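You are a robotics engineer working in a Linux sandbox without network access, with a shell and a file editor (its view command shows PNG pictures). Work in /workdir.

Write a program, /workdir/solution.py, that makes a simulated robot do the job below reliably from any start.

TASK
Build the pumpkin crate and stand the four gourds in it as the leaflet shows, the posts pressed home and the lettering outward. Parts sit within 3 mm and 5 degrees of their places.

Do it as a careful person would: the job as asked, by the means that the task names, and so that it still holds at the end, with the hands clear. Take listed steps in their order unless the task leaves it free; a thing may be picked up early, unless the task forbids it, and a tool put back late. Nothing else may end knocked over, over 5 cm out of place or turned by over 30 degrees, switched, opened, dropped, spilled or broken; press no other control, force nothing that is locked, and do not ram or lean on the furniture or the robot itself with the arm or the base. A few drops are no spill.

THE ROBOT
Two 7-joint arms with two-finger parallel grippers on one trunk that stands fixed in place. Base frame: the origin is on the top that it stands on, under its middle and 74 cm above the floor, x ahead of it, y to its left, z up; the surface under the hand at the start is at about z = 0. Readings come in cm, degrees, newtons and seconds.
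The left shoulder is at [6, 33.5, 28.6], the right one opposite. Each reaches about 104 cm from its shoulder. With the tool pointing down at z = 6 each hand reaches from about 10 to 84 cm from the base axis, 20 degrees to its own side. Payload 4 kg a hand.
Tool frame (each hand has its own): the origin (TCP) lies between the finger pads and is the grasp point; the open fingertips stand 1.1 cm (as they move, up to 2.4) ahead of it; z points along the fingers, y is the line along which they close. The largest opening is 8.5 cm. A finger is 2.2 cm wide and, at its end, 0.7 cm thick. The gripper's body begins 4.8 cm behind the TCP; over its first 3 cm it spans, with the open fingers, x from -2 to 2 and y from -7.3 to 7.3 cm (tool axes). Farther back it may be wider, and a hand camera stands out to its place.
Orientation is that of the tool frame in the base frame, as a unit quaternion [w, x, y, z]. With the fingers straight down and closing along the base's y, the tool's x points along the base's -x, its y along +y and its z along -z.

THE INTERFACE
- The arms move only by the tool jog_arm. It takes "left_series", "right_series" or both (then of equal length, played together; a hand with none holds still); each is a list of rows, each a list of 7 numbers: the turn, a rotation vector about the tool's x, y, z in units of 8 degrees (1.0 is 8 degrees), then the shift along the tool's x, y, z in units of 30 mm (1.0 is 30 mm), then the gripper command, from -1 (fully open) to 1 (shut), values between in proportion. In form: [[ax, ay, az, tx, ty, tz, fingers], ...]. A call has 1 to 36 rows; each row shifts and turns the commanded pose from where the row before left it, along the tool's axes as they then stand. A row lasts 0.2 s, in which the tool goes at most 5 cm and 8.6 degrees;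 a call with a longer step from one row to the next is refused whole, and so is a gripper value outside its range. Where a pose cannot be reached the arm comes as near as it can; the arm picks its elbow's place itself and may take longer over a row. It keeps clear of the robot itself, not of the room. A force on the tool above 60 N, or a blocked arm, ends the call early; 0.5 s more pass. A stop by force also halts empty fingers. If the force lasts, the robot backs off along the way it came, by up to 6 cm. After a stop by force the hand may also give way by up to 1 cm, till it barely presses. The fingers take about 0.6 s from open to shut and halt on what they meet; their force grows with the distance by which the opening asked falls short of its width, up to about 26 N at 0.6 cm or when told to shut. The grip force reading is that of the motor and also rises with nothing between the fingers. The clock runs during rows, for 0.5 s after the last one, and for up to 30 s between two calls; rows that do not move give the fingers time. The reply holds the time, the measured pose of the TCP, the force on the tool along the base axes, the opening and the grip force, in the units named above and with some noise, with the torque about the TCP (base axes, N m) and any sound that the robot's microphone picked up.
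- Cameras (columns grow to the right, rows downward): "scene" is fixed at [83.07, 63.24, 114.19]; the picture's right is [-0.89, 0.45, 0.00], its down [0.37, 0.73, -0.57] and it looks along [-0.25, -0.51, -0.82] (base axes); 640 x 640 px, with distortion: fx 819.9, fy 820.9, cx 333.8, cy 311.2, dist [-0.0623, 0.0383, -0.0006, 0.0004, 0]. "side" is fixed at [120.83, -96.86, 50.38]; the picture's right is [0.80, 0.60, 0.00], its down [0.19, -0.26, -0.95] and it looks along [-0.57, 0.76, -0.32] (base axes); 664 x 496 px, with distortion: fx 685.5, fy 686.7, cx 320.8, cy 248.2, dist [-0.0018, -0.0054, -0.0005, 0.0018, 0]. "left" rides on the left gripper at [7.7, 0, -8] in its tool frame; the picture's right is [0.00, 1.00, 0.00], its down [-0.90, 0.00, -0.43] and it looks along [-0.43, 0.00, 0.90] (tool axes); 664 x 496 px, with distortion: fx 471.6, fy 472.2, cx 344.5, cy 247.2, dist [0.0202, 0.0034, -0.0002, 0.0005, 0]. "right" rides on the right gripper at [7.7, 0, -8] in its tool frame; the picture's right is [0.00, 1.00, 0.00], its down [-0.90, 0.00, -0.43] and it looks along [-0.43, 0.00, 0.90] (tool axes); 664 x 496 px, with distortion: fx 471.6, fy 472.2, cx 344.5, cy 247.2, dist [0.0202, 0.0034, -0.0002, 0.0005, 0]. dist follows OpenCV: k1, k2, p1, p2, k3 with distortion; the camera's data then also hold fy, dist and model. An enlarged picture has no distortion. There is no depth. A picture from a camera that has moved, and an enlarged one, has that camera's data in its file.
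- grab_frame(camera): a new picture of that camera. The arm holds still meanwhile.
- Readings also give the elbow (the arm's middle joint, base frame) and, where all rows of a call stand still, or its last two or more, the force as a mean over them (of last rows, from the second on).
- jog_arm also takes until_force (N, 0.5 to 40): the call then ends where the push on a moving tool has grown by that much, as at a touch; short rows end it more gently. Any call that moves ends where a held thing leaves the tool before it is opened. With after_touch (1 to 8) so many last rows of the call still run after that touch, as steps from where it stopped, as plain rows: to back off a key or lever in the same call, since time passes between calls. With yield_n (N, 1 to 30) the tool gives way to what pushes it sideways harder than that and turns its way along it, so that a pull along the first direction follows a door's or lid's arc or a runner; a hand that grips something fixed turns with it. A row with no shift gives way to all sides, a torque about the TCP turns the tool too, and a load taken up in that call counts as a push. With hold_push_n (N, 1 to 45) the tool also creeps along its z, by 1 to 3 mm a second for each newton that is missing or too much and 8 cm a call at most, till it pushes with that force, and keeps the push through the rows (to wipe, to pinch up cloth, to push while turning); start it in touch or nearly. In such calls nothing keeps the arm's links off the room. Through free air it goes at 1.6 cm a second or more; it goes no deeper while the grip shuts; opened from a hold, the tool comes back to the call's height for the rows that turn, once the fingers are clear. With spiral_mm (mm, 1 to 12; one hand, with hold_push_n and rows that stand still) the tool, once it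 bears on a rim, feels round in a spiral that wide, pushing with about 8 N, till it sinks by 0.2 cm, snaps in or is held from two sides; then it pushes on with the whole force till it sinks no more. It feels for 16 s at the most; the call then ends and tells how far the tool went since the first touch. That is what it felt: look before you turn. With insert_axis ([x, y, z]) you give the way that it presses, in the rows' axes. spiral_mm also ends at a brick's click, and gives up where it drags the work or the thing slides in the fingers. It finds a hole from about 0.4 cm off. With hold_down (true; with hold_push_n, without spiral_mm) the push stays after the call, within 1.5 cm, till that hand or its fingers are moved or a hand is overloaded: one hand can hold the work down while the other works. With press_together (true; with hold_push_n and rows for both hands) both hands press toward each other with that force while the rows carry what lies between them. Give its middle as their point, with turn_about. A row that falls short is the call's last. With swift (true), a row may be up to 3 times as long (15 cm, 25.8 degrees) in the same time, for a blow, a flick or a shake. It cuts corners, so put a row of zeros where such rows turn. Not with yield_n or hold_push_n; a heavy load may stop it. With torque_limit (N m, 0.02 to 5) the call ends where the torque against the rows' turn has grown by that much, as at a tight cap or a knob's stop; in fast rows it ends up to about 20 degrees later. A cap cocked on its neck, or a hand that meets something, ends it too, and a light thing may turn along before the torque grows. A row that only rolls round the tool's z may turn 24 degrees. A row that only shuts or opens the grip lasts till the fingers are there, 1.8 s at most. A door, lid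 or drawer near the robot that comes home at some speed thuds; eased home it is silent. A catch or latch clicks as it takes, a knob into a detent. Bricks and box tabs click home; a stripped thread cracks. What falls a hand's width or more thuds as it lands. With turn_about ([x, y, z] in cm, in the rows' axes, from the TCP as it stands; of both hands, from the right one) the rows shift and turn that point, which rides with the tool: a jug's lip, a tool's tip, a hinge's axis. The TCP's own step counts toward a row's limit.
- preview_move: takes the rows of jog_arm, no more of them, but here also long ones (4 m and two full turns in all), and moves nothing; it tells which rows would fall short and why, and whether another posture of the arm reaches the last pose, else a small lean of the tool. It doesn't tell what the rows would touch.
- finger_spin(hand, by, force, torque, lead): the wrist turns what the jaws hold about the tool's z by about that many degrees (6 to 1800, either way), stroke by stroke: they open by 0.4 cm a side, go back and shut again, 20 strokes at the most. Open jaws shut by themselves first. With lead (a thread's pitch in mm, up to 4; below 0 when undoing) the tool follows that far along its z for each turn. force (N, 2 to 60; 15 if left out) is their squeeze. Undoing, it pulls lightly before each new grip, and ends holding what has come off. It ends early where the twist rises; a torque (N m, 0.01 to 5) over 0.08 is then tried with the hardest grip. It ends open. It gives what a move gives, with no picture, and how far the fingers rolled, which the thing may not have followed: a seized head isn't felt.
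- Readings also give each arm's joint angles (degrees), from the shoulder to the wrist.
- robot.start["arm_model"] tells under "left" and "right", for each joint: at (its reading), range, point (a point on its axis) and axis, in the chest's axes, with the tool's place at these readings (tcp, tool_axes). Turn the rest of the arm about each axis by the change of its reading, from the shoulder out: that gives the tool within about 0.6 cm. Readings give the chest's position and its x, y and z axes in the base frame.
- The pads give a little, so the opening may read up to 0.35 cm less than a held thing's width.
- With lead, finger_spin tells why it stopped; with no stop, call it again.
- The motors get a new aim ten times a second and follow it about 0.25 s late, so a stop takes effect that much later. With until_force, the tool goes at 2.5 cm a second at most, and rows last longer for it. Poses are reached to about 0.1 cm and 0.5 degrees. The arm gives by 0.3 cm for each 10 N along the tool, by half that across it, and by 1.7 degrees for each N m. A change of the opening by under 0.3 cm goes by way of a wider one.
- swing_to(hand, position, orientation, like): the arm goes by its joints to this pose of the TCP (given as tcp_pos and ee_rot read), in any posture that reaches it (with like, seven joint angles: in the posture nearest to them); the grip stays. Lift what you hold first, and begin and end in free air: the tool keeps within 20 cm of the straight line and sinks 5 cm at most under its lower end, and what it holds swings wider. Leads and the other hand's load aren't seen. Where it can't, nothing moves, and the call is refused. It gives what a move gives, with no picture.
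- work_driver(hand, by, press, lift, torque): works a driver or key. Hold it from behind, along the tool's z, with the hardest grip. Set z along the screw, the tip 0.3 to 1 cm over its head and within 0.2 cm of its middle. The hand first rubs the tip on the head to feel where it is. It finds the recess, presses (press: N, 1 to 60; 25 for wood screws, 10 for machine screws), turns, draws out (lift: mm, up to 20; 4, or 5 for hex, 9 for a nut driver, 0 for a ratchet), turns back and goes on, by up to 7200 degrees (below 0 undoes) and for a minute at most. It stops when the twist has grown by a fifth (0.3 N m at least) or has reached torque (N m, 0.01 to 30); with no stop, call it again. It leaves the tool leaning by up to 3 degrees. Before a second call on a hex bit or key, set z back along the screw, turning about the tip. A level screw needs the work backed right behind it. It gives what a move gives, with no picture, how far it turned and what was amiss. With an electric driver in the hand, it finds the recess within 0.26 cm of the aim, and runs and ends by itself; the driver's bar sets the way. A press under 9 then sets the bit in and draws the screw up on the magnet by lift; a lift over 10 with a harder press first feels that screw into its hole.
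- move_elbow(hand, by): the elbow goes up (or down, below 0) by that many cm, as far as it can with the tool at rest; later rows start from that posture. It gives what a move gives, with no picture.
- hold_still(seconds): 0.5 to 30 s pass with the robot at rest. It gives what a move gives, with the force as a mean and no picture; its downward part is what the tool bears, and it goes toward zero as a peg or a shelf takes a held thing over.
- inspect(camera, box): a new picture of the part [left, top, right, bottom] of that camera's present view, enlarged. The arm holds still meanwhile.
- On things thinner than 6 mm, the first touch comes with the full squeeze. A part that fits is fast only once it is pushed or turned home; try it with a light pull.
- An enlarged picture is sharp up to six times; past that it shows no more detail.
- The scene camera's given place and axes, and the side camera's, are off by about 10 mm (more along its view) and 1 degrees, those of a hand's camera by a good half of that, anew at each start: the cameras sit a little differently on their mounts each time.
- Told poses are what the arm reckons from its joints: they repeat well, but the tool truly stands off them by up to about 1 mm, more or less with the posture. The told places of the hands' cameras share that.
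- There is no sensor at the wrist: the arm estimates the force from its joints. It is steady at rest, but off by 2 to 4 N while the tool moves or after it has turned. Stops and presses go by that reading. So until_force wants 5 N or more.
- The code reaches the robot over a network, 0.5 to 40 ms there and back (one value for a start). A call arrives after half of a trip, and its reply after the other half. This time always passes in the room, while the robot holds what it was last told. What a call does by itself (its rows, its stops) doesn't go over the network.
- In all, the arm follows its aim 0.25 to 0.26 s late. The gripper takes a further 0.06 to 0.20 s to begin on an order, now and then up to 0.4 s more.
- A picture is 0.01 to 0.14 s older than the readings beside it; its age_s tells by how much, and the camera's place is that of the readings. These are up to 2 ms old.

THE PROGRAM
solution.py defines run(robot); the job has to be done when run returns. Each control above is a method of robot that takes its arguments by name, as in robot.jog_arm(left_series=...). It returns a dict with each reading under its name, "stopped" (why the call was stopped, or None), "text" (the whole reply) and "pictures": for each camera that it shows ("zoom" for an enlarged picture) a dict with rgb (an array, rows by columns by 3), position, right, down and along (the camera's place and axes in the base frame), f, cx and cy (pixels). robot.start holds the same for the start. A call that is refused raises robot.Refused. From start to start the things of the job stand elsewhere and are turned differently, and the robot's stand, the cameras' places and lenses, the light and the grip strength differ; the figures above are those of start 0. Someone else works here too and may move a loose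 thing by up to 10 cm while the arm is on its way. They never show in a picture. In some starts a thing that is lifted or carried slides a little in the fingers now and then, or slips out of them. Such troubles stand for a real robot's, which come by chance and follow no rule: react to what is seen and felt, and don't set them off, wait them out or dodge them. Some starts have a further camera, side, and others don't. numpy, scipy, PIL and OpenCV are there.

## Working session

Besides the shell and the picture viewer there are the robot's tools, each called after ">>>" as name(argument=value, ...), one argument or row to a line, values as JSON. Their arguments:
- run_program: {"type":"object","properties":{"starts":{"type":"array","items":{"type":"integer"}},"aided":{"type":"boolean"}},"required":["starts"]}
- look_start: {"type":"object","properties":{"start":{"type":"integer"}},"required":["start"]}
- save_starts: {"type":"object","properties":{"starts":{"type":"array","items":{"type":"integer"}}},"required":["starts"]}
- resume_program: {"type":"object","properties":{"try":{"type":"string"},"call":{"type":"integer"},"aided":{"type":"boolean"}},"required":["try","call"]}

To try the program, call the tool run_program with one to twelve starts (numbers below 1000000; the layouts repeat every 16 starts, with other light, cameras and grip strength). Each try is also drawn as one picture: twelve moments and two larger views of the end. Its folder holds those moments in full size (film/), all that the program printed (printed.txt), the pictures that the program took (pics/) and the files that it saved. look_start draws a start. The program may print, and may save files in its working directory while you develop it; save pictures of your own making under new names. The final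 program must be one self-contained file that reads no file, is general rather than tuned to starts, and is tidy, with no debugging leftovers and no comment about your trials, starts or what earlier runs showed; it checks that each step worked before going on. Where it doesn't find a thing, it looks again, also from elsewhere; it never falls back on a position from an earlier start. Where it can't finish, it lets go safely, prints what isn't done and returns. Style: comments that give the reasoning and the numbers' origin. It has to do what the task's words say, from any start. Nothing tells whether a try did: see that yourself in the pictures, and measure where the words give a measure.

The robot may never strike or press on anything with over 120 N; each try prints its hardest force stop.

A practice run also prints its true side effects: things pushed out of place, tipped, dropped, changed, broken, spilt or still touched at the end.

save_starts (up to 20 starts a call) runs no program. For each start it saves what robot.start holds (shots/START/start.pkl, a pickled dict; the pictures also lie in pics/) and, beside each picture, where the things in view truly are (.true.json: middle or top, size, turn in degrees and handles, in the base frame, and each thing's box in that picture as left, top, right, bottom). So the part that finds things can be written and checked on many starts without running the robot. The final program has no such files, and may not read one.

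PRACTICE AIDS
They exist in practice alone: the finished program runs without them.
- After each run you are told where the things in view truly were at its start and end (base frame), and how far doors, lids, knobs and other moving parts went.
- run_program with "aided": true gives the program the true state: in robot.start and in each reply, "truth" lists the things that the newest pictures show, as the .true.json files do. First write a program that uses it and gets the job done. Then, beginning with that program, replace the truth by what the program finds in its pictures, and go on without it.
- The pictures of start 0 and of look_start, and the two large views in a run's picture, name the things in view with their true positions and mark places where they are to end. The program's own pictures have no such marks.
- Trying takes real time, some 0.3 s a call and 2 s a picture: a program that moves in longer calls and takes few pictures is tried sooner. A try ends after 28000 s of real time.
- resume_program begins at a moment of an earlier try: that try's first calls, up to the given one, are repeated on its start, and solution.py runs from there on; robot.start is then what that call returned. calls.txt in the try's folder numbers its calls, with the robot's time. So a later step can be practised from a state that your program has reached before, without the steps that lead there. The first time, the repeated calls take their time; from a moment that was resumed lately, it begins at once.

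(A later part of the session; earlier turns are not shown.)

```bash
cd /workdir && cat src/5_job.py
```

```text
# ---------------------------------------------------------------- putting parts in


def fits_in(relief, points, tool):
    """Whether a hand, given by its points, can come to this pose along its fingers."""
    return all(relief.over(apply(backed(tool, back), points)).min() > 0 for back in (0, 2.5, 5, 7.5))


class Assembly(Bench):
    """The leaflet's steps, for parts that stand upright where they are expected."""

    def room(self, part):
        """A function that tells how wide a berth, up to 0.6 cm, the hand gives the things
        around the part, at a pose and with an opening; 0 if it would touch them."""
        reliefs = {margin: Relief(self.surroundings(part), margin) for margin in (0.6, 0.3, 0.1)}
        points = functools.cache(hand_points)

        def berth(tool, opening):
            return next((margin for margin in reliefs if fits_in(reliefs[margin], points(opening), tool)), 0)

        return berth

    def roomiest(self, part, lean=0.0):
        """The part's pose, turned as far as its symmetry allows to where the fingers have
        most room for the usual grasp, and that room."""
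        kind, berth = part.kind, self.room(part)
        turns = {POST: (0, -90, 90), GOURD: (0, -30, 30, -60, 60, -90, 90)}.get(kind, (0,))
        poses = [turned(part.T, kind.period, 0) @ pose(yaw=turn) for turn in turns]
        rooms = [berth(T @ hand_pose((0, 0, kind.grasp), 0, lean), kind.opening) for T in poses]
        print('   room', rooms)  #D
        return poses[np.argmax(rooms)], max(rooms)

    def close_on(self, arm, part, grasp, span):
        arm.grip(0)
        print('   grip', arm.opening, arm.force)  #D
        # The pads give by up to 0.35 cm.
        if abs(arm.opening - span) > 0.45:
            raise Trouble(f"the fingers closed to {arm.opening} cm on the {part}")
        # The pads centre the part between them and square it to themselves.
        d = untwist(inv(arm.T) @ part.T @ grasp)
        print('   off', d)  #D
        part.held = part.gripped = twist([d[0], 0, d[2], 0, d[4], 0]) @ inv(grasp)
        part.hand, part.span = arm, arm.opening

    def pick(self, arm, part, lean=0.0):
        """The usual grasp, from above."""
        kind = part.kind
        grasp = hand_pose((0, 0, kind.grasp), 0, lean)
        tool = part.T @ grasp
        arm.travel(at_height(tool, max(14.5, tool[2, 3] + 7)), 15)
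        arm.go(tool, step=0.5, until_force=12)
        sigma = [0 if kind.plate else 1, 1, 0, 0, 0, 1]
        found = self.fit_part(part, [self.look(arm)], part.T, [0, 0.2, 0, 0, 0, 0], sigma, 5)
        if not found.good(0.3, 10):
            raise Trouble(f"the {part} is not between the fingers")
        if kind is not GOURD:
            part.T = found.T
        self.close_on(arm, part, grasp, kind.width)
        if kind is POST:
            part.first_seen = self.in_hand(part, self.look(arm), part.held, 0.3).T

    def lift(self, arm, height):
        """Gently out of the hole or slot, then on."""
        arm.go(shifted(arm.aim, (0, 0, 2)), step=0.5)
        arm.go(arm.above(arm.aim, height), step=2)

    def in_hand(self, part, view, held, span):
        view = copy.copy(view)
        view.in_front = view.in_front[:1]
        span = [0.4 * span, 0, span, 0, 3 * span, 0]
        found = self.fit_part(part, [view], view.tool @ held, span, [1, 0.1, 1, 0, 5, 1], 5)
        found.T = inv(view.tool) @ found.T
        return found

    def holds(self, part):
        """Empty fingers close on; a gourd that slides narrows or widens a little."""
        return part.hand is not None and part.hand.opening > 0.6 * part.span

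    def check_held(self, part, view):
        """Is the part still in the fingers, and has a post slid in them? It is compared
        with the picture taken on gripping, so that errors of the model cancel."""
        if not self.holds(part):
            raise Trouble(f"the {part} slipped out of the fingers")
        if part.kind is not POST:
            return
        expected = part.held @ inv(part.gripped) @ part.first_seen
        found = self.in_hand(part, view, expected, 0.3)
        if not found.good(0.7, 15):
            found = best_of([found] + [self.in_hand(part, view, expected @ pose((0, 0, z)), 0.8)
                                       for z in (0.6, -0.6, -1.6)])
        if found.good(0.5, 15):
            d = untwist(inv(part.first_seen) @ found.T)
            print('   slid', d)  #D
            slid = abs(d[0]) > 0.12 or abs(d[2]) > 0.2 or abs(d[4]) > 1.2  # else it's the camera's scatter
            part.held = part.gripped @ twist([d[0], 0, d[2], 0, d[4], 0]) if slid else part.gripped

    def tool_over(self, part, place, height):
        return self.floor @ pose((0, 0, height)) @ place @ inv(part.held)

    def bring(self, part, place, hover):
        """Carry the part to `hover` cm over its place, at 10 cm a second. It leaves its
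        board by the side, so as to pass over few other parts."""
        arm, kind, board = part.hand, part.kind, part.board
        # 2 cm over the posts (8.6 cm) or the gourds' stems (10.1 cm), in case it slides.
        height = (10.7 if kind.plate else 12.3) + kind.below + kind.grasp
        self.lift(arm, height)
        now, then = (apply(inv(board.T), T[:3, 3])[1] for T in (arm.aim, self.floor @ place))
        edge = board.width / 2 + 3
        arm.go(shifted(arm.aim, (np.clip(then, min(now, -edge), max(now, edge)) - now) * board.T[:3, 1]), step=2)
        arm.travel(at_height(self.tool_over(part, place, 0), height), height, step=2)
        high = self.look(arm)
        self.check_held(part, high)
        if not self.fit_crate([high]):
            self.find_crate(arm)
            high = self.look(arm)
        arm.travel(self.tool_over(part, place, hover), height, step=2)
        low = self.look(arm)
        self.check_held(part, low)
        if not self.fit_crate([high, low], 0.2):
            raise Trouble("the crate is not where it was")

    def lower(self, part, place, to, force, step=0.2):
        """Straight down till the part is `to` cm over its place or bears on something;
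        returns the height that it has got to."""
        arm = part.hand
        arm.move(shifted(arm.aim, (0, 0, to - self.height(part, place))), step=step, settle=0, until_force=force)
        print('    lower', untwist(inv(self.floor @ place) @ arm.T @ part.held), arm.force, bool(arm.stopped), arm.heard)  #D
        return self.height(part, place)

    def height(self, part, place):
        return (inv(self.floor @ place) @ part.hand.T @ part.held)[2, 3]

    def let_go(self, part, place, opening):
        arm = part.hand
        arm.grip(opening)
        part.hand, part.place, part.T = None, place, self.floor @ place
        arm.go(at_height(arm.aim, 17.5), step=2)

    def press(self, arm, T, depth, force, lean=0.0):
        """Press down at T with the shut fingertips, by that depth at most."""
        tips = backed(T @ hand_pose((0, 0, 0), 0, lean), finger_reach(0))
        arm.grip(0)
        arm.travel(shifted(tips, (0, 0, 1)), 17.5)
        arm.move(shifted(tips, (0, 0, -depth)), step=0.2, settle=0, until_force=force)
        print('    pressed', arm.T[2, 3] - tips[2, 3], arm.force, arm.heard)  #D
        arm.go(at_height(arm.aim, 17.5), step=2)

    # ------------------------------------------------------------ posts

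    def lean_at(self, place):
        """At a far socket the hand leans, which brings the wrist nearer."""
        leans = (0, 10, 20, 30)
        tools = (self.floor @ place @ hand_pose((0, 0, POST.grasp), 0, lean) for lean in leans)
        return next((lean for lean, T in zip(leans, tools) if self.left.ceiling(T) > 20.5), leans[-1])

    def set_post(self, part, place):
        arm, lean = self.left, self.lean_at(place)
        print('POST', place[:2, 3], lean)  #D
        part.T = turned(part.T, 90, 0)
        arm.grip(POST.opening)
        self.examine(arm, part)
        part.T, _ = self.roomiest(part, lean)
        self.pick(arm, part, lean)
        self.bring(part, place, TENON_LENGTH + 1.8)
        for _ in range(4):
            # The tenon's chamfer makes up for about 0.1 cm.
            arm.align(self.tool_over(part, place, TENON_LENGTH + 1.0), [apply(part.held, (0, 0, -TENON_LENGTH))], 0.06)
            # It snaps home at 3 to 6 N; over 12 N the post would slide in the fingers.
            self.lower(part, place, -0.8, 12)
            snapped = "snap" in arm.heard
            if not snapped:
                print('   NO SNAP')  #D
                self.check_held(part, self.look(arm))
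            if snapped or self.height(part, place) < 0.7:
                self.let_go(part, place, POST.opening)
                return self.seat_post(part, snapped)
            arm.go(shifted(arm.aim, (0, 0, 2)), step=1)
            view = self.look(arm)
            self.check_held(part, view)
            self.fit_crate([view])
        raise Trouble("the post would not go into its socket")

    def seat_post(self, part, snapped=False):
        """Press the post home unless it was heard to snap in, and see that it stands there."""
        arm = self.left
        if not snapped:
            top = part.T @ pose((0, 0, POST_HEIGHT + TENON_LENGTH))
            self.press(arm, top, TENON_LENGTH + 1.2, 25, self.lean_at(part.place))
            arm.grip(POST.opening)
        found = self.fit_part(part, [self.look(arm)], part.T, [0.3, 0.3, 1.0, 0, 0, 0], [1, 1, 1, 3, 3, 3])
        d = untwist(inv(part.T) @ found.T)
        if not found.good(0.5, 40) or max(np.linalg.norm(d[:2]), d[2]) > 0.3 or np.linalg.norm(d[3:]) > 4:
            raise Trouble("the post is not home")

    # ------------------------------------------------------------ walls

    def fetch_wall(self, part, place):
        arm = self.right
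        print('WALL', part, place[:3, 3])  #D
        arm.grip(part.kind.opening)
        part.T, part.letters = turned(part.T, 180, -90), 0
        views = self.examine(arm, part)
        if part.colour:
            outward = -np.sign(inv(place)[1, 3])
            if self.lettering(part, part.T, views) != outward:
                part.T = part.T @ pose(yaw=180)
                if self.lettering(part, part.T, self.examine(arm, part)) != outward:
                    raise Trouble("the slat's lettering was not made out")
            part.letters = outward
        self.watch(place)
        self.pick(arm, part)

    def see_held(self, part, angles):
        """Where the plate in the right hand is. Edges behind it can put the picture off by
        0.2 cm or 1.5 degrees, so a change that small is believed only in part."""
        T = self.observe(part, self.right.T @ part.held, (-0.3, 1.2), angles)
        d = untwist(inv(self.right.T @ part.held) @ T)
        slid = max(abs(d[0]), abs(d[2])) > 0.25 or abs(d[4]) > 2
        part.held = part.held @ twist(d * [1, 0, 1, 0, 1, 0] * (1.0 if slid else 0.4))
        print('   in hand', untwist(inv(part.gripped) @ part.held))  #D
        return T

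    def thread(self, part, place):
        """Lengthwise a plate has only 0.05 cm of play in the grooves. So one end goes in
        first, 0.22 cm short of its groove's back and 0.9 cm lower than the other; it is
        pushed against that back, and then the other end follows. Returns whether both are in."""
        arm, half, top = self.right, part.kind.half, POST_HEIGHT - place[2, 3]

        def at(x, z, rise=0.0):
            plate = pose((x, 0, top + z)) @ about((-half, 0, 0), pose(pitch=-np.degrees(rise / half / 2)))
            return self.floor @ place @ plate @ inv(part.held)

        arm.go(at(0.22, 0.5, 0.9))
        self.fit_crate([self.look(arm)], 0.2)
        self.see_held(part, range(-12, 13, 6))
        arm.align(at(0.22, 0.5, 0.9), apply(part.held, [(half, 0, 0), (-half, 0, 0)]), 0.04)
        arm.move(at(0.22, -0.5, 0.9), at(-0.08, -0.5, 0.9), step=0.15, settle=2)
        arm.move(at(-0.1, -0.5, 0.6), at(-0.1, -0.5, 0.3), at(-0.1, -0.5), step=0.2, settle=2)
        self.fit_crate([self.look(arm)], 0.3)
        T = self.see_held(part, (-6, 0, 6))
        ends = apply(inv(self.floor @ place) @ T, [(-half, 0, 0), (half, 0, 0)])[:, 2] - top
        print('    seen ends', ends, arm.force)  #D
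        if ends.max() < -0.2:
            arm.move(at(0, ends.mean() - 0.4), step=0.2, settle=0, until_force=12)
            return True
        print('   BLOCKED')  #D
        # A plate that hangs askew wedges between the posts: level it, then draw it out.
        arm.move(at(0, ends.max()), at(0, 1.5), step=0.3)
        return False

    def set_wall(self, part, place):
        self.fetch_wall(part, place)
        self.bring(part, place, POST_HEIGHT - place[2, 3] + 3)
        for _ in range(4):
            self.see_held(part, range(-36, 37, 6))
            if self.thread(part, place):
                break
        else:
            raise Trouble(f"the {part} would not go into its grooves")
        height = self.lower(part, place, 0.8, 8, 0.5)
        if not self.right.stopped:
            height = self.lower(part, place, -1.0, 8)
        self.let_go(part, place, part.kind.opening)
        self.seat_wall(part, height)

    def seat_wall(self, part, height=POST_HEIGHT):
        """See that a plate, let go at that height, is all the way down; else press its higher end."""
        kind = part.kind
        for _ in range(3):
            T = self.observe(part, part.T, -np.arange(0, max(height, 0) + 1, 1.2), (0,))
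            ends = apply(inv(part.T) @ T, [(-kind.half, 0, 0), (kind.half, 0, 0)])[:, 2]
            print('    seated', ends)  #D
            if ends.max() < 0.22:
                return
            spot = pose((0.4 * kind.half * np.sign(ends[1] - ends[0]), 0, kind.top + ends.max()))
            self.press(self.right, part.T @ spot, ends.max() + 0.8, 14)
        raise Trouble(f"the {part} is stuck {ends.max():.1f} cm over its place")

    # ------------------------------------------------------------ gourds

    def set_gourd(self, part, place):
        arm = self.left
        print('GOURD', part, place[:2, 3])  #D
        part.T = turned(part.T, 0, 0)
        arm.grip(GOURD.opening)
        self.examine(arm, part)
        part.T, _ = self.roomiest(part)
        self.pick(arm, part)
        self.bring(part, place, 9.5)
        arm.align(self.tool_over(part, place, 8.5), [part.held[:3, 3]], 0.06)
        self.lower(part, place, 2.0, 8, 0.5)
        self.lower(part, place, -1.5, 6, 0.15)
        # The crate's wall is 2.8 cm from the seat, so the fingers open only a little.
        self.let_go(part, place, part.span + 0.9)
        if not self.gourd_seated(part, [self.look(arm)]):
            raise Trouble(f"the {part} does not stand in its seat")

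    def gourd_seated(self, part, views):
        found = self.fit_part(part, views, part.T, [0.4, 0.4, 0, 0, 0, 0], [1, 1, 0, 0, 0, 0])
        return found.good(0.35, 15) and gap(found.T, part.T)[0] < 0.3


# ---------------------------------------------------------------- when a step fails


EDGE_DEPTH = 0.9  # enough for the flat of the pads, behind their rounded tips
< truncated lines 309-350 >
...eld, berth):
        """Poses of the tool, best first, that stand the part on a free spot: a plate beside a
        slot, anything else on the table 5 cm left of its board, where a level hand has room."""
        kind, board = part.kind, part.board
        if kind.plate:
            xs = [slot + way for slot in np.arange(-12.5, 13, 5) for way in (1.4, -1.4)]
            spots = [pose((x, 0, 0), 90) for x in sorted(xs, key=lambda x: abs(x - part.home[0, 3]))[:4]]
        else:
            side = np.sign(board.T[1, 1]) * (board.width / 2 + 5)
            spots = [pose((x, side, kind.below - board.thickness)) for x in (0, 7, -7)]
        found = []
        for (rank, spot), yaw in itertools.product(enumerate(spots), range(0, 360, 180 if kind.plate else 15)):
            tool = board.T @ spot @ pose(yaw=yaw) @ inv(held)
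            # A tilted left hand does best pointing to the right, as its elbow bends that way.
            cost = rank / 4 + abs(arm.angles(tool)[0]) / 360 - 4 * (tool[:2, 2] @ (0.25, -1)) * (not kind.plate)
            if slant(-tool[:3, 2]) < 90 and arm.in_range(tool) and arm.in_range(at_height(tool, SWING_HEIGHT)):
                found.append((cost, tool))
        return (tool for _, tool in sorted(found, key=lambda pair: pair[0]) if berth(tool, kind.opening) >= 0.3)

    def set_aside(self, part):
        """Stand the held part on a free spot. If the grasp doesn't allow that, lay it down
        beside the board, from where it can be grasped better."""
        arm = part.hand
        arm.move(shifted(arm.aim, (0, 0, 2)), step=0.5)
        arm.move(arm.above(arm.aim, SWING_HEIGHT), step=2)
        arm.aim = arm.T
        board = self.boards[arm is self.right]
        open_table = hand_pose(board.T[:3, 3] + (0, arm.sign * (board.width / 2 + 7), 1.8))
        stands = self.stands(arm, part, part.held, self.room(part)) if board is part.board else ()
        for tool in [*itertools.islice(stands, 3), open_table]:
            if arm.get_to(arm.above(tool, SWING_HEIGHT)) and arm.reaches(tool):
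                break
        else:
            raise Trouble(f"there is no place to put the {part} down")
        if arm.move(shifted(tool, (0, 0, 2)), step=0.5, settle=0, until_force=8):
            arm.move(shifted(tool, (0, 0, -0.7)), step=0.15, settle=0, until_force=6)
        print('   ASIDE', (arm.T @ part.held)[:3, 3], round(slant((arm.T @ part.held)[:3, 2]), 1), arm.T[2, 3] - tool[2, 3], arm.opening, arm.force)  #D
        self.release(arm, part)

    def release(self, arm, part):
        """Open the fingers and draw them back."""
        if part.hand is arm:
            part.hand, part.T = None, arm.T @ part.held
        arm.grip(min(max(arm.opening + 1.4, part.kind.opening), 8.5))
        if arm.aim[2, 3] < SWING_HEIGHT + 2:
            arm.move(backed(arm.aim, 7), step=1)
            arm.aim = arm.T

    def take(self, part):
        """Grasp a part that lies anyhow, by the best way that has room; returns whether there is one."""
        arm, kind, berth = part.board.arm, part.kind, self.room(part)
        ways = []
        for grasp, span, cost in grasps(kind):
            tool = levelled(part.T @ grasp)
            tilt = slant(-tool[:3, 2])
            if tilt < 50 and arm.in_range(tool) and arm.in_range(at_height(backed(tool, 7), 20)):
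                room = berth(tool, span + 1.6)
                if room:
                    laid_down = not kind.plate and next(self.stands(arm, part, inv(grasp), berth), None) is None
                    awkward = (abs(arm.angles(tool)[0] + 35 * arm.sign) / 180) ** 2
                    ways.append((cost + (tilt / 30) ** 2 + awkward - 3 * room + 4 * laid_down, grasp, span))
        print('   ways', len(ways))  #D
        for _, grasp, span in sorted(ways, key=lambda way: way[0])[:6]:
            tool = levelled(part.T @ grasp)
            print('   TAKE', round(_, 2), grasp[:3, 3], 'lean', round(slant(-grasp[:3, 2])), span, 'tool', tool[:3, 3], arm.angles(tool), berth(tool, span + 1.6))  #D
            if arm.get_to(arm.above(backed(tool, 7), SWING_HEIGHT)) and arm.reaches(backed(tool, 7), tool):
                break
        else:
            return False
        arm.grip(span + 1.6)
        arm.go(backed(tool, 7), step=0.5, until_force=10)
        arm.align(backed(tool, 2.5), [(0, 0, 0), (0, 0, 5)], 0.1)
        # By its edges, a plate is gripped as deep as what it lies on lets the tips go.
        further = EDGE_DEPTH - finger_reach(span) + abs(grasp[1, 3]) if span == kind.top else 0
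        if not arm.move(backed(tool, -further), step=0.15, until_force=6):
            arm.move(backed(arm.aim, 0.1))  # they come forward as they close
        print('   at', untwist(inv(tool) @ arm.T), arm.force, arm.stopped)  #D
        if apply(inv(tool), arm.T[:3, 3])[2] < -0.5:
            raise Trouble(f"the fingers met something on the way to the {part}")
        self.close_on(arm, part, grasp, span)
        return True

    def drag(self, part):
        """Press on a part that the fingers can't get round, and slide it to where there is more room."""
        arm, kind, berth = part.board.arm, part.kind, self.room(part)
        solid, near = (Relief(self.surroundings(part), margin) for margin in (0, 3))
        middle = apply(part.T, kind.middle)
        body = apply(part.T, kind.shape.edges_from(apply(inv(part.T), middle + 50 * UP))[:, :3])
        limit = min(solid.over(body).min(), 0) - 0.2  # its pose is a little off
        ways = []
        for angle, length, yaw in itertools.product(range(0, 360, 15), (2, 4, 6), (0, 45, -45, 90, -90)):
            way = apply(pose(yaw=angle), (length, 0, 0))
            tips = backed(hand_pose(middle + kind.width / 2 * UP, yaw), finger_reach(0))
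            if LEAFLET_FOOT + 5 < (middle + way)[0] < 63 and arm.in_range(at_height(tips, 20)):
                if solid.over(body + np.linspace(0, 1, 8)[:, None, None] * way).min() > limit:
                    crowding = (near.over(body + way) < -0.4).mean()
                    ways.append((crowding + length / 100 + abs(yaw) / 900, tips, way))
        for _, tips, way in sorted(ways, key=lambda way: way[0]):
            if all(berth(shifted(tips, t * way), 0) for t in (0, 0.5, 1)):
                break
        else:
            raise Trouble(f"the {part} lies where the fingers can't get at it")
        print('   DRAG', len(ways), _, tips[:3, 3], heading(tips), way)  #D
        if not arm.get_to(arm.above(tips, SWING_HEIGHT)):
            raise Trouble(f"the {arm.side} hand can't get over the {part}")
        arm.grip(0)
        arm.go(shifted(tips, (0, 0, 5)), step=1)
        if not arm.move(shifted(tips, (0, 0, -0.5)), step=0.2, settle=0, until_force=6):
            arm.move(shifted(arm.aim, way), step=0.3, hold_push_n=8)
            arm.aim = arm.T
            part.T = shifted(part.T, way)
        print('   dragged', arm.T[:3, 3], arm.force, arm.stopped)  #D
        arm.go(arm.above(arm.aim, 20), step=1)

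    def turn_up(self, part):
        """A plate held by its edges, or upside down, can't be stood up by that hand. The left
        one takes it by an end, rolls it upright, and gives it back."""
        kind, left, right = part.kind, self.left, self.right
        grasp = inv(part.held)
        # The free end is the farther one, or else the one away from the right hand's camera.
        end = -np.sign(grasp[0, 3] + grasp[0, 0])
        by_end = pose((end * (kind.half - 0.3), 0, kind.top / 2), 90 + 90 * end) @ pose(pitch=90)
        # Over the crate, pointing right and a little ahead; with its camera down the
        # wrist is in the middle of its range, and can roll 160 degrees either way.
        rolled = hand_pose((52, -2, 24), 110, -90)
        approach = inv(by_end)[:3, :3] @ grasp[:3, 2]
        roll = np.clip(-np.degrees(np.arctan2(approach[1], approach[0])), -160, 160)
        first = rolled @ pose(yaw=roll)
        self.lift(right, SWING_HEIGHT)
        left.grip(3.0)
        offer = first @ inv(by_end) @ grasp
        print('   TURN', end, roll, offer[:3, 3], right.angles(offer))  #D
        if not (left.swing(backed(first, 9)) and right.swing(backed(offer, 6))):
            raise Trouble(f"the hands can't meet to turn the {part} over")
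        right.go(offer, step=2)
        if not self.holds(part):
            raise Trouble(f"the {part} slipped out of the fingers")
        part.T = right.T @ part.held
        left.go(backed(part.T @ by_end, 4), step=2)
        left.align(backed(part.T @ by_end, 4), [(0, 0, 0)], 0.1)
        left.go(part.T @ by_end, step=0.5, until_force=8)
        self.close_on(left, part, by_end, THICKNESS)
        self.release(right, part)
        left.go(*(rolled @ pose(yaw=angle) for angle in np.linspace(roll, 0, 21)[1:]))
        part.T = left.T @ part.held
        # With its camera away from the left hand.
        if part.T[1, 0] > 0:
            part.T, part.held, part.letters = part.T @ pose(yaw=180), part.held @ pose(yaw=180), -part.letters
        right.grip(kind.opening)
        self.pick(right, part)
        self.release(left, part)

    def empty_hands(self, part):
        """Both hands let go safely and get out of the way; the one with the part goes last."""
        for arm in sorted((self.left, self.right), key=lambda arm: arm is part.hand):
            arm.aim = arm.T
            arm.play(arm.still(4), arm.aim)
            if arm is part.hand and self.holds(part):
                self.set_aside(part)
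            else:
                self.release(arm, part)
            arm.park()

    def has_entered(self, part, place):
        """Whether the part is in its grooves, socket or seat, if not yet all the way down."""
        kind, T = part.kind, inv(self.floor @ place) @ part.T
        if kind.plate:
            # Its lean is seen badly there, but nowhere else can both ends be inside the posts.
            ends = apply(T, [[(x, 0, z) for z in np.linspace(0, kind.top, 7)] for x in (-kind.half, kind.half)])
            inside = np.hypot(np.abs(ends[..., 0]) - kind.half, ends[..., 1]) < 0.8
            return (inside & (ends[..., 2] < POST_HEIGHT - place[2, 3] - 0.5)).any(1).all()
        off = apply(T, kind.middle) - kind.middle
        lean, depth = (4, TENON_LENGTH - 0.15) if kind is POST else (15, SEAT_DEPTH - 0.15)
        return slant(T[:3, 2]) < lean and np.linalg.norm(off[:2]) < 0.4 and off[2] < depth

    def ready(self, part):
        """Whether the part stands so that its step can begin as usual. A gourd's tilt is seen
        only roughly, and for a plate the left hand needs the room left of the crate."""
        kind, arm = part.kind, part.board.arm
        if slant(part.T[:3, 2]) > (12 if kind is GOURD else 3):
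            return False
        lying, part.T = part.T, upright(part.T @ pose(kind.middle)) @ pose(-kind.middle)
        T, room = self.roomiest(part)
        if room >= 0.3 and arm.ceiling(T @ hand_pose((0, 0, 0))) > 20 and not (kind.plate and T[1, 3] > self.floor[1, 3] - 8):
            return True
        part.T = lying
        return False

    def recover(self, part, place):
        """Returns True if the part turns out to be in its place, and False once it is ready
        to be fetched again."""
        kind, picked_at, part.place = part.kind, part.T[:3, 3], None
        self.empty_hands(part)
        self.find_board(part.board, part)
        for _ in range(4):
            self.locate(part, place, picked_at)
            if self.has_entered(part, place):
                part.place, part.T = place, self.floor @ place
                return True
            if self.ready(part):
                return False
            if self.take(part):
                if kind.plate and slant(-inv(part.held)[:3, 2]) > 45:
                    self.turn_up(part)
                self.set_aside(part)
            else:
                self.drag(part)
            self.empty_hands(part)
        raise Trouble(f"the {part} could not be stood up")

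    def seat(self, part):
        """Finish a part that has fallen into its place."""
        if part.kind is POST:
            self.seat_post(part)
        elif part.kind.plate:
            self.right.park()
            self.watch(part.place)
            self.seat_wall(part)
        else:
            self.left.travel(part.T @ hand_pose((0, 0, 16)), 18)
            if not self.gourd_seated(part, [self.look(self.left)]):
                raise Trouble(f"the {part} does not stand in its seat")

    def install(self, part, place, disturbed=False):
        put_in = {POST: self.set_post, GOURD: self.set_gourd}.get(part.kind, self.set_wall)
        self.current = part
        for attempt in range(disturbed, 7):
            try:
                if attempt and self.recover(part, place):
                    return self.seat(part)
                return put_in(part, place)
            except Trouble as trouble:
                print(f"Setback: {trouble}")
        raise Trouble(f"the {part} could not be put in")

    def place_at(self, at, yaw):
        """A place on the floor, turned so that a hand's camera looks from the far right: there
        it is clear of the leaflet and out of the watching hand's view."""
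        return inv(self.floor) @ turned(self.floor @ pose(at, yaw), 180, -35)

    def build(self):
        self.survey()
        for socket in sorted(SOCKETS):
            self.install(self.waiting(POST)[0], self.place_at((*socket, 0), 90))
        u, v = SOCKETS[0]
        self.watch(pose((u, 0, 0)))
        for way in (1, -1):
            self.install(self.waiting(PANEL)[0], self.place_at((way * u, 0, 0), 90))
        for (colour, z), way in itertools.product(((None, 0), ("teal", SLAT.top)), (1, -1)):
            self.install(self.waiting(SLAT, colour)[0], self.place_at((0, way * v, z), 0))
        self.right.park()
        # The leaflet's view from above: green at top right and bottom left, orange between.
        for u, v in sorted(SEATS):
            gourd = self.waiting(GOURD, "green" if u * v > 0 else "orange")[0]
            self.install(gourd, self.place_at((u, v, -SEAT_DEPTH), 90))
        # A later gourd may have knocked an earlier one.
        for gourd in self.placed(GOURD):
            self.left.travel(gourd.T @ hand_pose((0, 0, 16)), 18)
            if not self.gourd_seated(gourd, [self.look(self.left)]):
                self.install(gourd, gourd.place, disturbed=True)
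        self.left.park()


def run(robot):
    job = Job(robot)
    try:
        job.build()
        print("Done: the crate is built and the gourds stand in it.")
    except (Trouble, robot.Refused) as trouble:
        job.current.place = None
        missing = [str(part) for part in job.parts if part.place is None]
        print(f"Not done: {trouble}. Not in place: {', '.join(missing)}.")
        try:
            job.empty_hands(job.current)
        except (Trouble, robot.Refused) as trouble:
            print(f"The hands could not be cleared: {trouble}")
```

```bash
cd /workdir && sed -n 300,355p src/5_job.py; cat src/3_arm.py
```

```text
    def gourd_seated(self, part, views):
        found = self.fit_part(part, views, part.T, [0.4, 0.4, 0, 0, 0, 0], [1, 1, 0, 0, 0, 0])
        return found.good(0.35, 15) and gap(found.T, part.T)[0] < 0.3


# ---------------------------------------------------------------- when a step fails


EDGE_DEPTH = 0.9  # enough for the flat of the pads, behind their rounded tips


def levelled(tool):
    """The fit of a lying part is good to about 3 degrees, so a smaller slope from one
    finger to the other is taken for none: both tips then reach what it lies on."""
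    slope = 90 - slant(tool[:3, 1])
    return tool @ pose(roll=slope) if abs(slope) < 5 else tool


def grasps(kind):
    """Ways to hold a part that lies anyhow: the tool's pose in the part's frame, the width
    between the pads, and a cost for how far the way is from the usual, firm one."""
    if not kind.plate:
        leans = [lean * way for lean in (0, 20, 40, 55, 70, 85, 100) for way in (1, -1)][1:]
        lows = (0, -1.2, 1.6, 3.2) if kind is POST else (0, -1)
        for yaw, lean, low, back in itertools.product(range(0, 360, kind.period or 20), leans, lows, (0, 0.7, 1.4)):
            # From the side it is held nearer its middle, where its weight doesn't twist it.
            z = kind.grasp * (1 - 0.25 * abs(np.sin(np.radians(lean)))) - low
            yield backed(hand_pose((0, 0, z), yaw, lean), back), kind.width, (lean / 60) ** 2 + (abs(low) + back) / 3
        return
    for x, yaw in itertools.product((0, 2, -2, 3.8, -3.8, 6, -6, 7.8, -7.8), (0, 180)):
        if abs(x) > kind.half - 1.2:
            continue
        for lean in (0, 15, -15, 30, -30):
            grasp, cost = hand_pose((x, 0, kind.grasp), yaw, lean), abs(x) / 4 + (lean / 45) ** 2
            yield grasp, THICKNESS, cost
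            yield kind.flip @ grasp, THICKNESS, cost + 2
        # One that lies flat offers only its long edges; the tips go this far past its middle.
        for face, depth in itertools.product((90, -90), (EDGE_DEPTH, 0.05)):
            tips = hand_pose((0, 0, finger_reach(kind.top) - depth), yaw)
            yield pose((x, 0, kind.top / 2), roll=face) @ tips, kind.top, abs(x) / 4 + 2 - depth


class Job(Assembly):
    """Does the steps in order. After a failed one it finds the part again, stands it up
    if need be, and repeats the step."""

    def __init__(self, robot):
        super().__init__(robot)
        self.current = self.parts[0]

    def stands(self, arm, part, held, berth):
        """Poses of the tool, best first, that stand the part on a free spot: a plate beside a
        slot, anything else on the table 5 cm left of its board, where a level hand has room."""
        kind, board = part.kind, part.board
        if kind.plate:
            xs = [slot + way for slot in np.arange(-12.5, 13, 5) for way in (1.4, -1.4)]


# ---------------------------------------------------------------- arms

# The hand camera in the tool's frame, as given; calibration finds the rest.
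MOUNT = pose((7.69, 0, -8.055), pitch=-25.5) @ pose(yaw=90)
# From the arm model: shoulder to wrist with the elbow 2 cm short of fully bent and of
# straight, and wrist to TCP.
NEAREST, REACH, HAND_LENGTH = 27.0, 71.5, 31.0
# A swing may sink by 5 cm and the camera hang 10.5 cm under the TCP; gourds reach 10.1.
SWING_HEIGHT = 27.0


class Trouble(Exception):
    """A step didn't work; the message says what was seen or felt."""


def hand_pose(at, yaw=0.0, lean=0.0):
    """Fingers down, the camera toward heading yaw; lean tips the fingers that way."""
    return pose(at, yaw) @ pose(pitch=-lean) @ pose(roll=180)


def at_height(T, z):
    return shifted(T, (0, 0, z - T[2, 3]))


def backed(T, distance):
    """The tool's pose drawn back along its fingers."""
    return T @ pose((0, 0, -distance))


def aimed(T, point, target):
    """The tool's pose shifted so that this point of the camera's frame is at the target."""
    return shifted(T, target - apply(T @ MOUNT, point))


class Arm:
    def __init__(self, robot, side):
        self.robot, self.side = robot, side
        self.sign = 1 if side == "left" else -1
        self.shoulder = apply(pose(robot.start["chest position"]), (6, 33.5 * self.sign, 0))
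        self.fingers = -1.0
        self.fix = np.eye(4)
        self.read(robot.start)
        self.aim = self.T

    def read(self, reply):
        w, x, y, z = reply[self.side + "_ee_rot"]
        self.T = pose(reply[self.side + "_tcp_pos"])
        self.T[:3, :3] = Rotation.from_quat([x, y, z, w]).as_matrix()
        self.opening = reply[self.side + "_grip_width"]
        self.elbow = np.array(reply[self.side + "_elbow"], float)
        self.stopped, self.heard = reply.get("stopped"), reply.get("heard") or ""
        self.force = np.array(reply[self.side + "_contact_force"], float)  #D

    def angles(self, T):
        """T's heading, and its tilt from fingers-down as a rotation vector that turns with
        the heading. The wrist's range is a turn centred 35 degrees toward the other arm."""
        tilt = unit(np.cross(-UP, T[:3, 2])) * slant(-T[:3, 2])
        yaw = wrap(heading(twist(np.r_[0, 0, 0, -tilt]) @ T) + 35 * self.sign) - 35 * self.sign
        return np.r_[yaw, apply(pose(yaw=-yaw), tilt)]

    def rows(self, goals, step, turn=8.0):
        """Rows along straight lines through the goals, turning the way the wrist is free to."""
        rows, last = [], self.aim
        for start, goal in zip((self.aim, *goals), goals):
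            first, way = self.angles(start), goal[:3, 3] - start[:3, 3]
            change = self.angles(goal) - first
            if gap(start, goal)[1] < 20:
                change[0] = wrap(change[0])
            angle = abs(change[0]) + np.linalg.norm(change[1:])
            count = int(max(1, np.ceil(np.linalg.norm(way) / step - 1e-3), np.ceil(angle / turn)))
            for t in np.arange(1, count + 1) / count:
                yaw, *tilt = first + t * change
                T = pose(start[:3, 3] + t * way, yaw) @ twist(np.r_[0, 0, 0, tilt]) @ pose(roll=180)
                d = untwist(inv(last) @ T)
                rows.append([*(d[3:] / 8).tolist(), *(d[:3] / 3).tolist(), self.fingers])
                last = T
        return rows

    def still(self, count):
        return [[0.0] * 6 + [self.fingers]] * count

    def play(self, rows, goal, **options):
        """Rows add up from the commanded pose, which `aim` keeps track of."""
        for first in range(0, len(rows), 36):
            self.read(self.robot.jog_arm(**{self.side + "_series": rows[first:first + 36]}, **options))
            if self.stopped:
                break
        self.aim = self.T if self.stopped else goal
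        return not self.stopped

    def move(self, *goals, step=4.0, settle=3, **options):
        """Returns whether the move ran to its end."""
        return self.play(self.rows(goals, step) + self.still(settle), goals[-1], **options)

    def go(self, *goals, **options):
        """A move through free air that has to arrive."""
        for _ in range(2):
            if not self.move(*goals, **options):
                raise Trouble(f"the {self.side} arm was {self.stopped}")
            distance, angle = gap(self.T, goals[-1])
            if distance < 0.3 and angle < 1.0:
                return
            self.aim, goals = self.T, goals[-1:]
        if distance > 0.6 or angle > 2.0:
            raise Trouble(f"the {self.side} arm fell {distance:.1f} cm and {angle:.0f} degrees short")

    def wrist(self, T):
        """From the shoulder to the wrist, with the tool at T."""
        return apply(T, (0, 0, -HAND_LENGTH)) - self.shoulder

    def in_range(self, T):
        return NEAREST < np.linalg.norm(self.wrist(T)) < REACH

    def reaches(self, *goals):
        """Whether all joints can follow, from the present posture."""
        return "in reach" in self.robot.preview_move(**{self.side + "_series": self.rows(goals, 5)})["text"]

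    def ceiling(self, T):
        """The greatest height at which the arm still reaches this pose."""
        wrist = self.wrist(T)
        return T[2, 3] - wrist[2] + np.sqrt(max(REACH ** 2 - wrist[:2] @ wrist[:2], 0))

    def above(self, T, height):
        """T raised to that height, as far as the arm reaches."""
        return at_height(T, max(T[2, 3], min(height, self.ceiling(T))))

    def within_reach(self, T):
        """T, drawn level toward the shoulder as far as the arm's reach asks."""
        wrist = self.wrist(T)
        excess = np.linalg.norm(wrist[:2]) - np.sqrt(max(REACH ** 2 - wrist[2] ** 2, 0))
        return shifted(T, -max(excess, 0) * unit(wrist * (1, 1, 0)))

    def raise_elbow(self):
        """Turns of the hand swing the elbow sideways bit by bit, toward the room."""
        axis = unit(self.wrist(self.T))
        out = unit(np.cross(axis, np.cross(self.elbow - self.shoulder, axis)))
        if out @ unit(UP - axis * axis[2]) < np.cos(np.radians(28)):
            self.read(self.robot.move_elbow(hand=self.side, by=30))

    def travel(self, goal, height, step=4.0):
        """Up to that height, across, and down to the goal."""
        up, over = self.above(self.aim, height), self.above(goal, height)
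        yaws = self.angles(up)[0], self.angles(goal)[0]
        if abs(yaws[1] - yaws[0]) > 110:
            middle = pose((up[:3, 3] + over[:3, 3]) / 2, np.mean(yaws)) @ pose(roll=180)
            self.go(up, middle, step=step)
            self.raise_elbow()
            up = middle
        self.go(up, over, goal, step=step)
        self.raise_elbow()

    def swing(self, goal):
        """Go by the joints, for large changes of the hand's direction; the elbow ends up high.
        A level hand is the left one, pointing right. Returns whether a posture was found."""
        yaw = self.angles(goal)[0]
        if slant(-goal[:3, 2]) > 50:
            like = [-25, 50, -10, 110, -85, 80, wrap(90 - yaw)]
        else:
            like = [0, 15, 0, 90, 0, 70, wrap(-35 - self.sign * yaw)]
        x, y, z, w = Rotation.from_matrix(goal[:3, :3]).as_quat().tolist()
        try:
            self.read(self.robot.swing_to(hand=self.side, position=goal[:3, 3].tolist(),
                                          orientation=[w, x, y, z], like=[float(a) for a in like]))
        except self.robot.Refused:
            return False
        self.aim = self.T
        print('    swing', self.side, goal[:3, 3], self.angles(goal), np.round(gap(self.T, goal), 2), self.robot.last[self.side + '_joint angles'], self.elbow, self.stopped)  #D
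        if self.stopped:
            raise Trouble(f"the {self.side} arm was {self.stopped}")
        self.raise_elbow()
        return True

    def get_to(self, goal):
        """High through the air to a pose of any direction; returns whether there was a way."""
        if self.swing(goal):
            return True
        if not self.reaches(goal):
            return False
        self.travel(goal, goal[2, 3])
        return True

    def park(self):
        """Out of the other arm's way, in the usual posture. The shoulder can also point the
        upper arm with its first joint half a turn round, next to that joint's limit. From
        there the way back leads through a pose with the upper arm upright."""
        if self.aim[2, 3] < SWING_HEIGHT - 5:
            self.move(self.above(self.aim, SWING_HEIGHT - 5))
        rest = hand_pose((52, 48 * self.sign, 32), 0, 10)
        if not self.swing(rest):
            self.get_to(hand_pose((42, 44 * self.sign, 33), 0, 10))
            if not self.get_to(rest):
                raise Trouble(f"the {self.side} arm found no way to its resting place")

    def align(self, goal, points, tolerance):
        """Bring these points of the tool's frame to within tolerance, sideways, of
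        where they are at the goal. The joints stick against steps under 0.7 mm
        or 0.4 degrees, so each correction goes by way of a detour."""
        if gap(self.aim, goal)[0] > 0.3:
            self.go(goal, step=1)
        for attempt in range(10):
            miss = np.linalg.norm((apply(goal, points) - apply(self.T, points))[:, :2], axis=1).max()
            if miss < tolerance * (1 + 0.1 * attempt):
                break
            # Part of the miss is chance, which it would be wrong to correct in full.
            error = untwist(inv(self.T) @ goal) * (1.0 if attempt == 0 else 0.6)
            aim = self.aim @ twist(error)
            if not self.move(shifted(aim @ pose(yaw=2.5), (0, 0, 0.5)), aim):
                raise Trouble(f"the {self.side} arm was {self.stopped}")
        print('    align', attempt, round(miss, 3), untwist(inv(goal) @ self.T))  #D
        self.aim = goal  # from here on, steps count from where the tool is

    def grip(self, opening):
        self.fingers = float(np.clip(1 - opening / 4.25, -1, 1))
        self.play(self.still(1), self.aim)

    def look(self):
        """The picture's axes are finer than the orientation reading, and the TCP
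        reading is what moves are measured by, so the view takes one of each."""
        view = View(self.robot.grab_frame(camera=self.side)["pictures"][self.side])
        view.tool = view.told @ inv(MOUNT)
        view.tool[:3, 3] = self.T[:3, 3]
        view.told = view.tool @ MOUNT
        view.camera = view.told @ self.fix
        view.in_front = [(finger_shape(self.opening), view.tool)]
        return view
```

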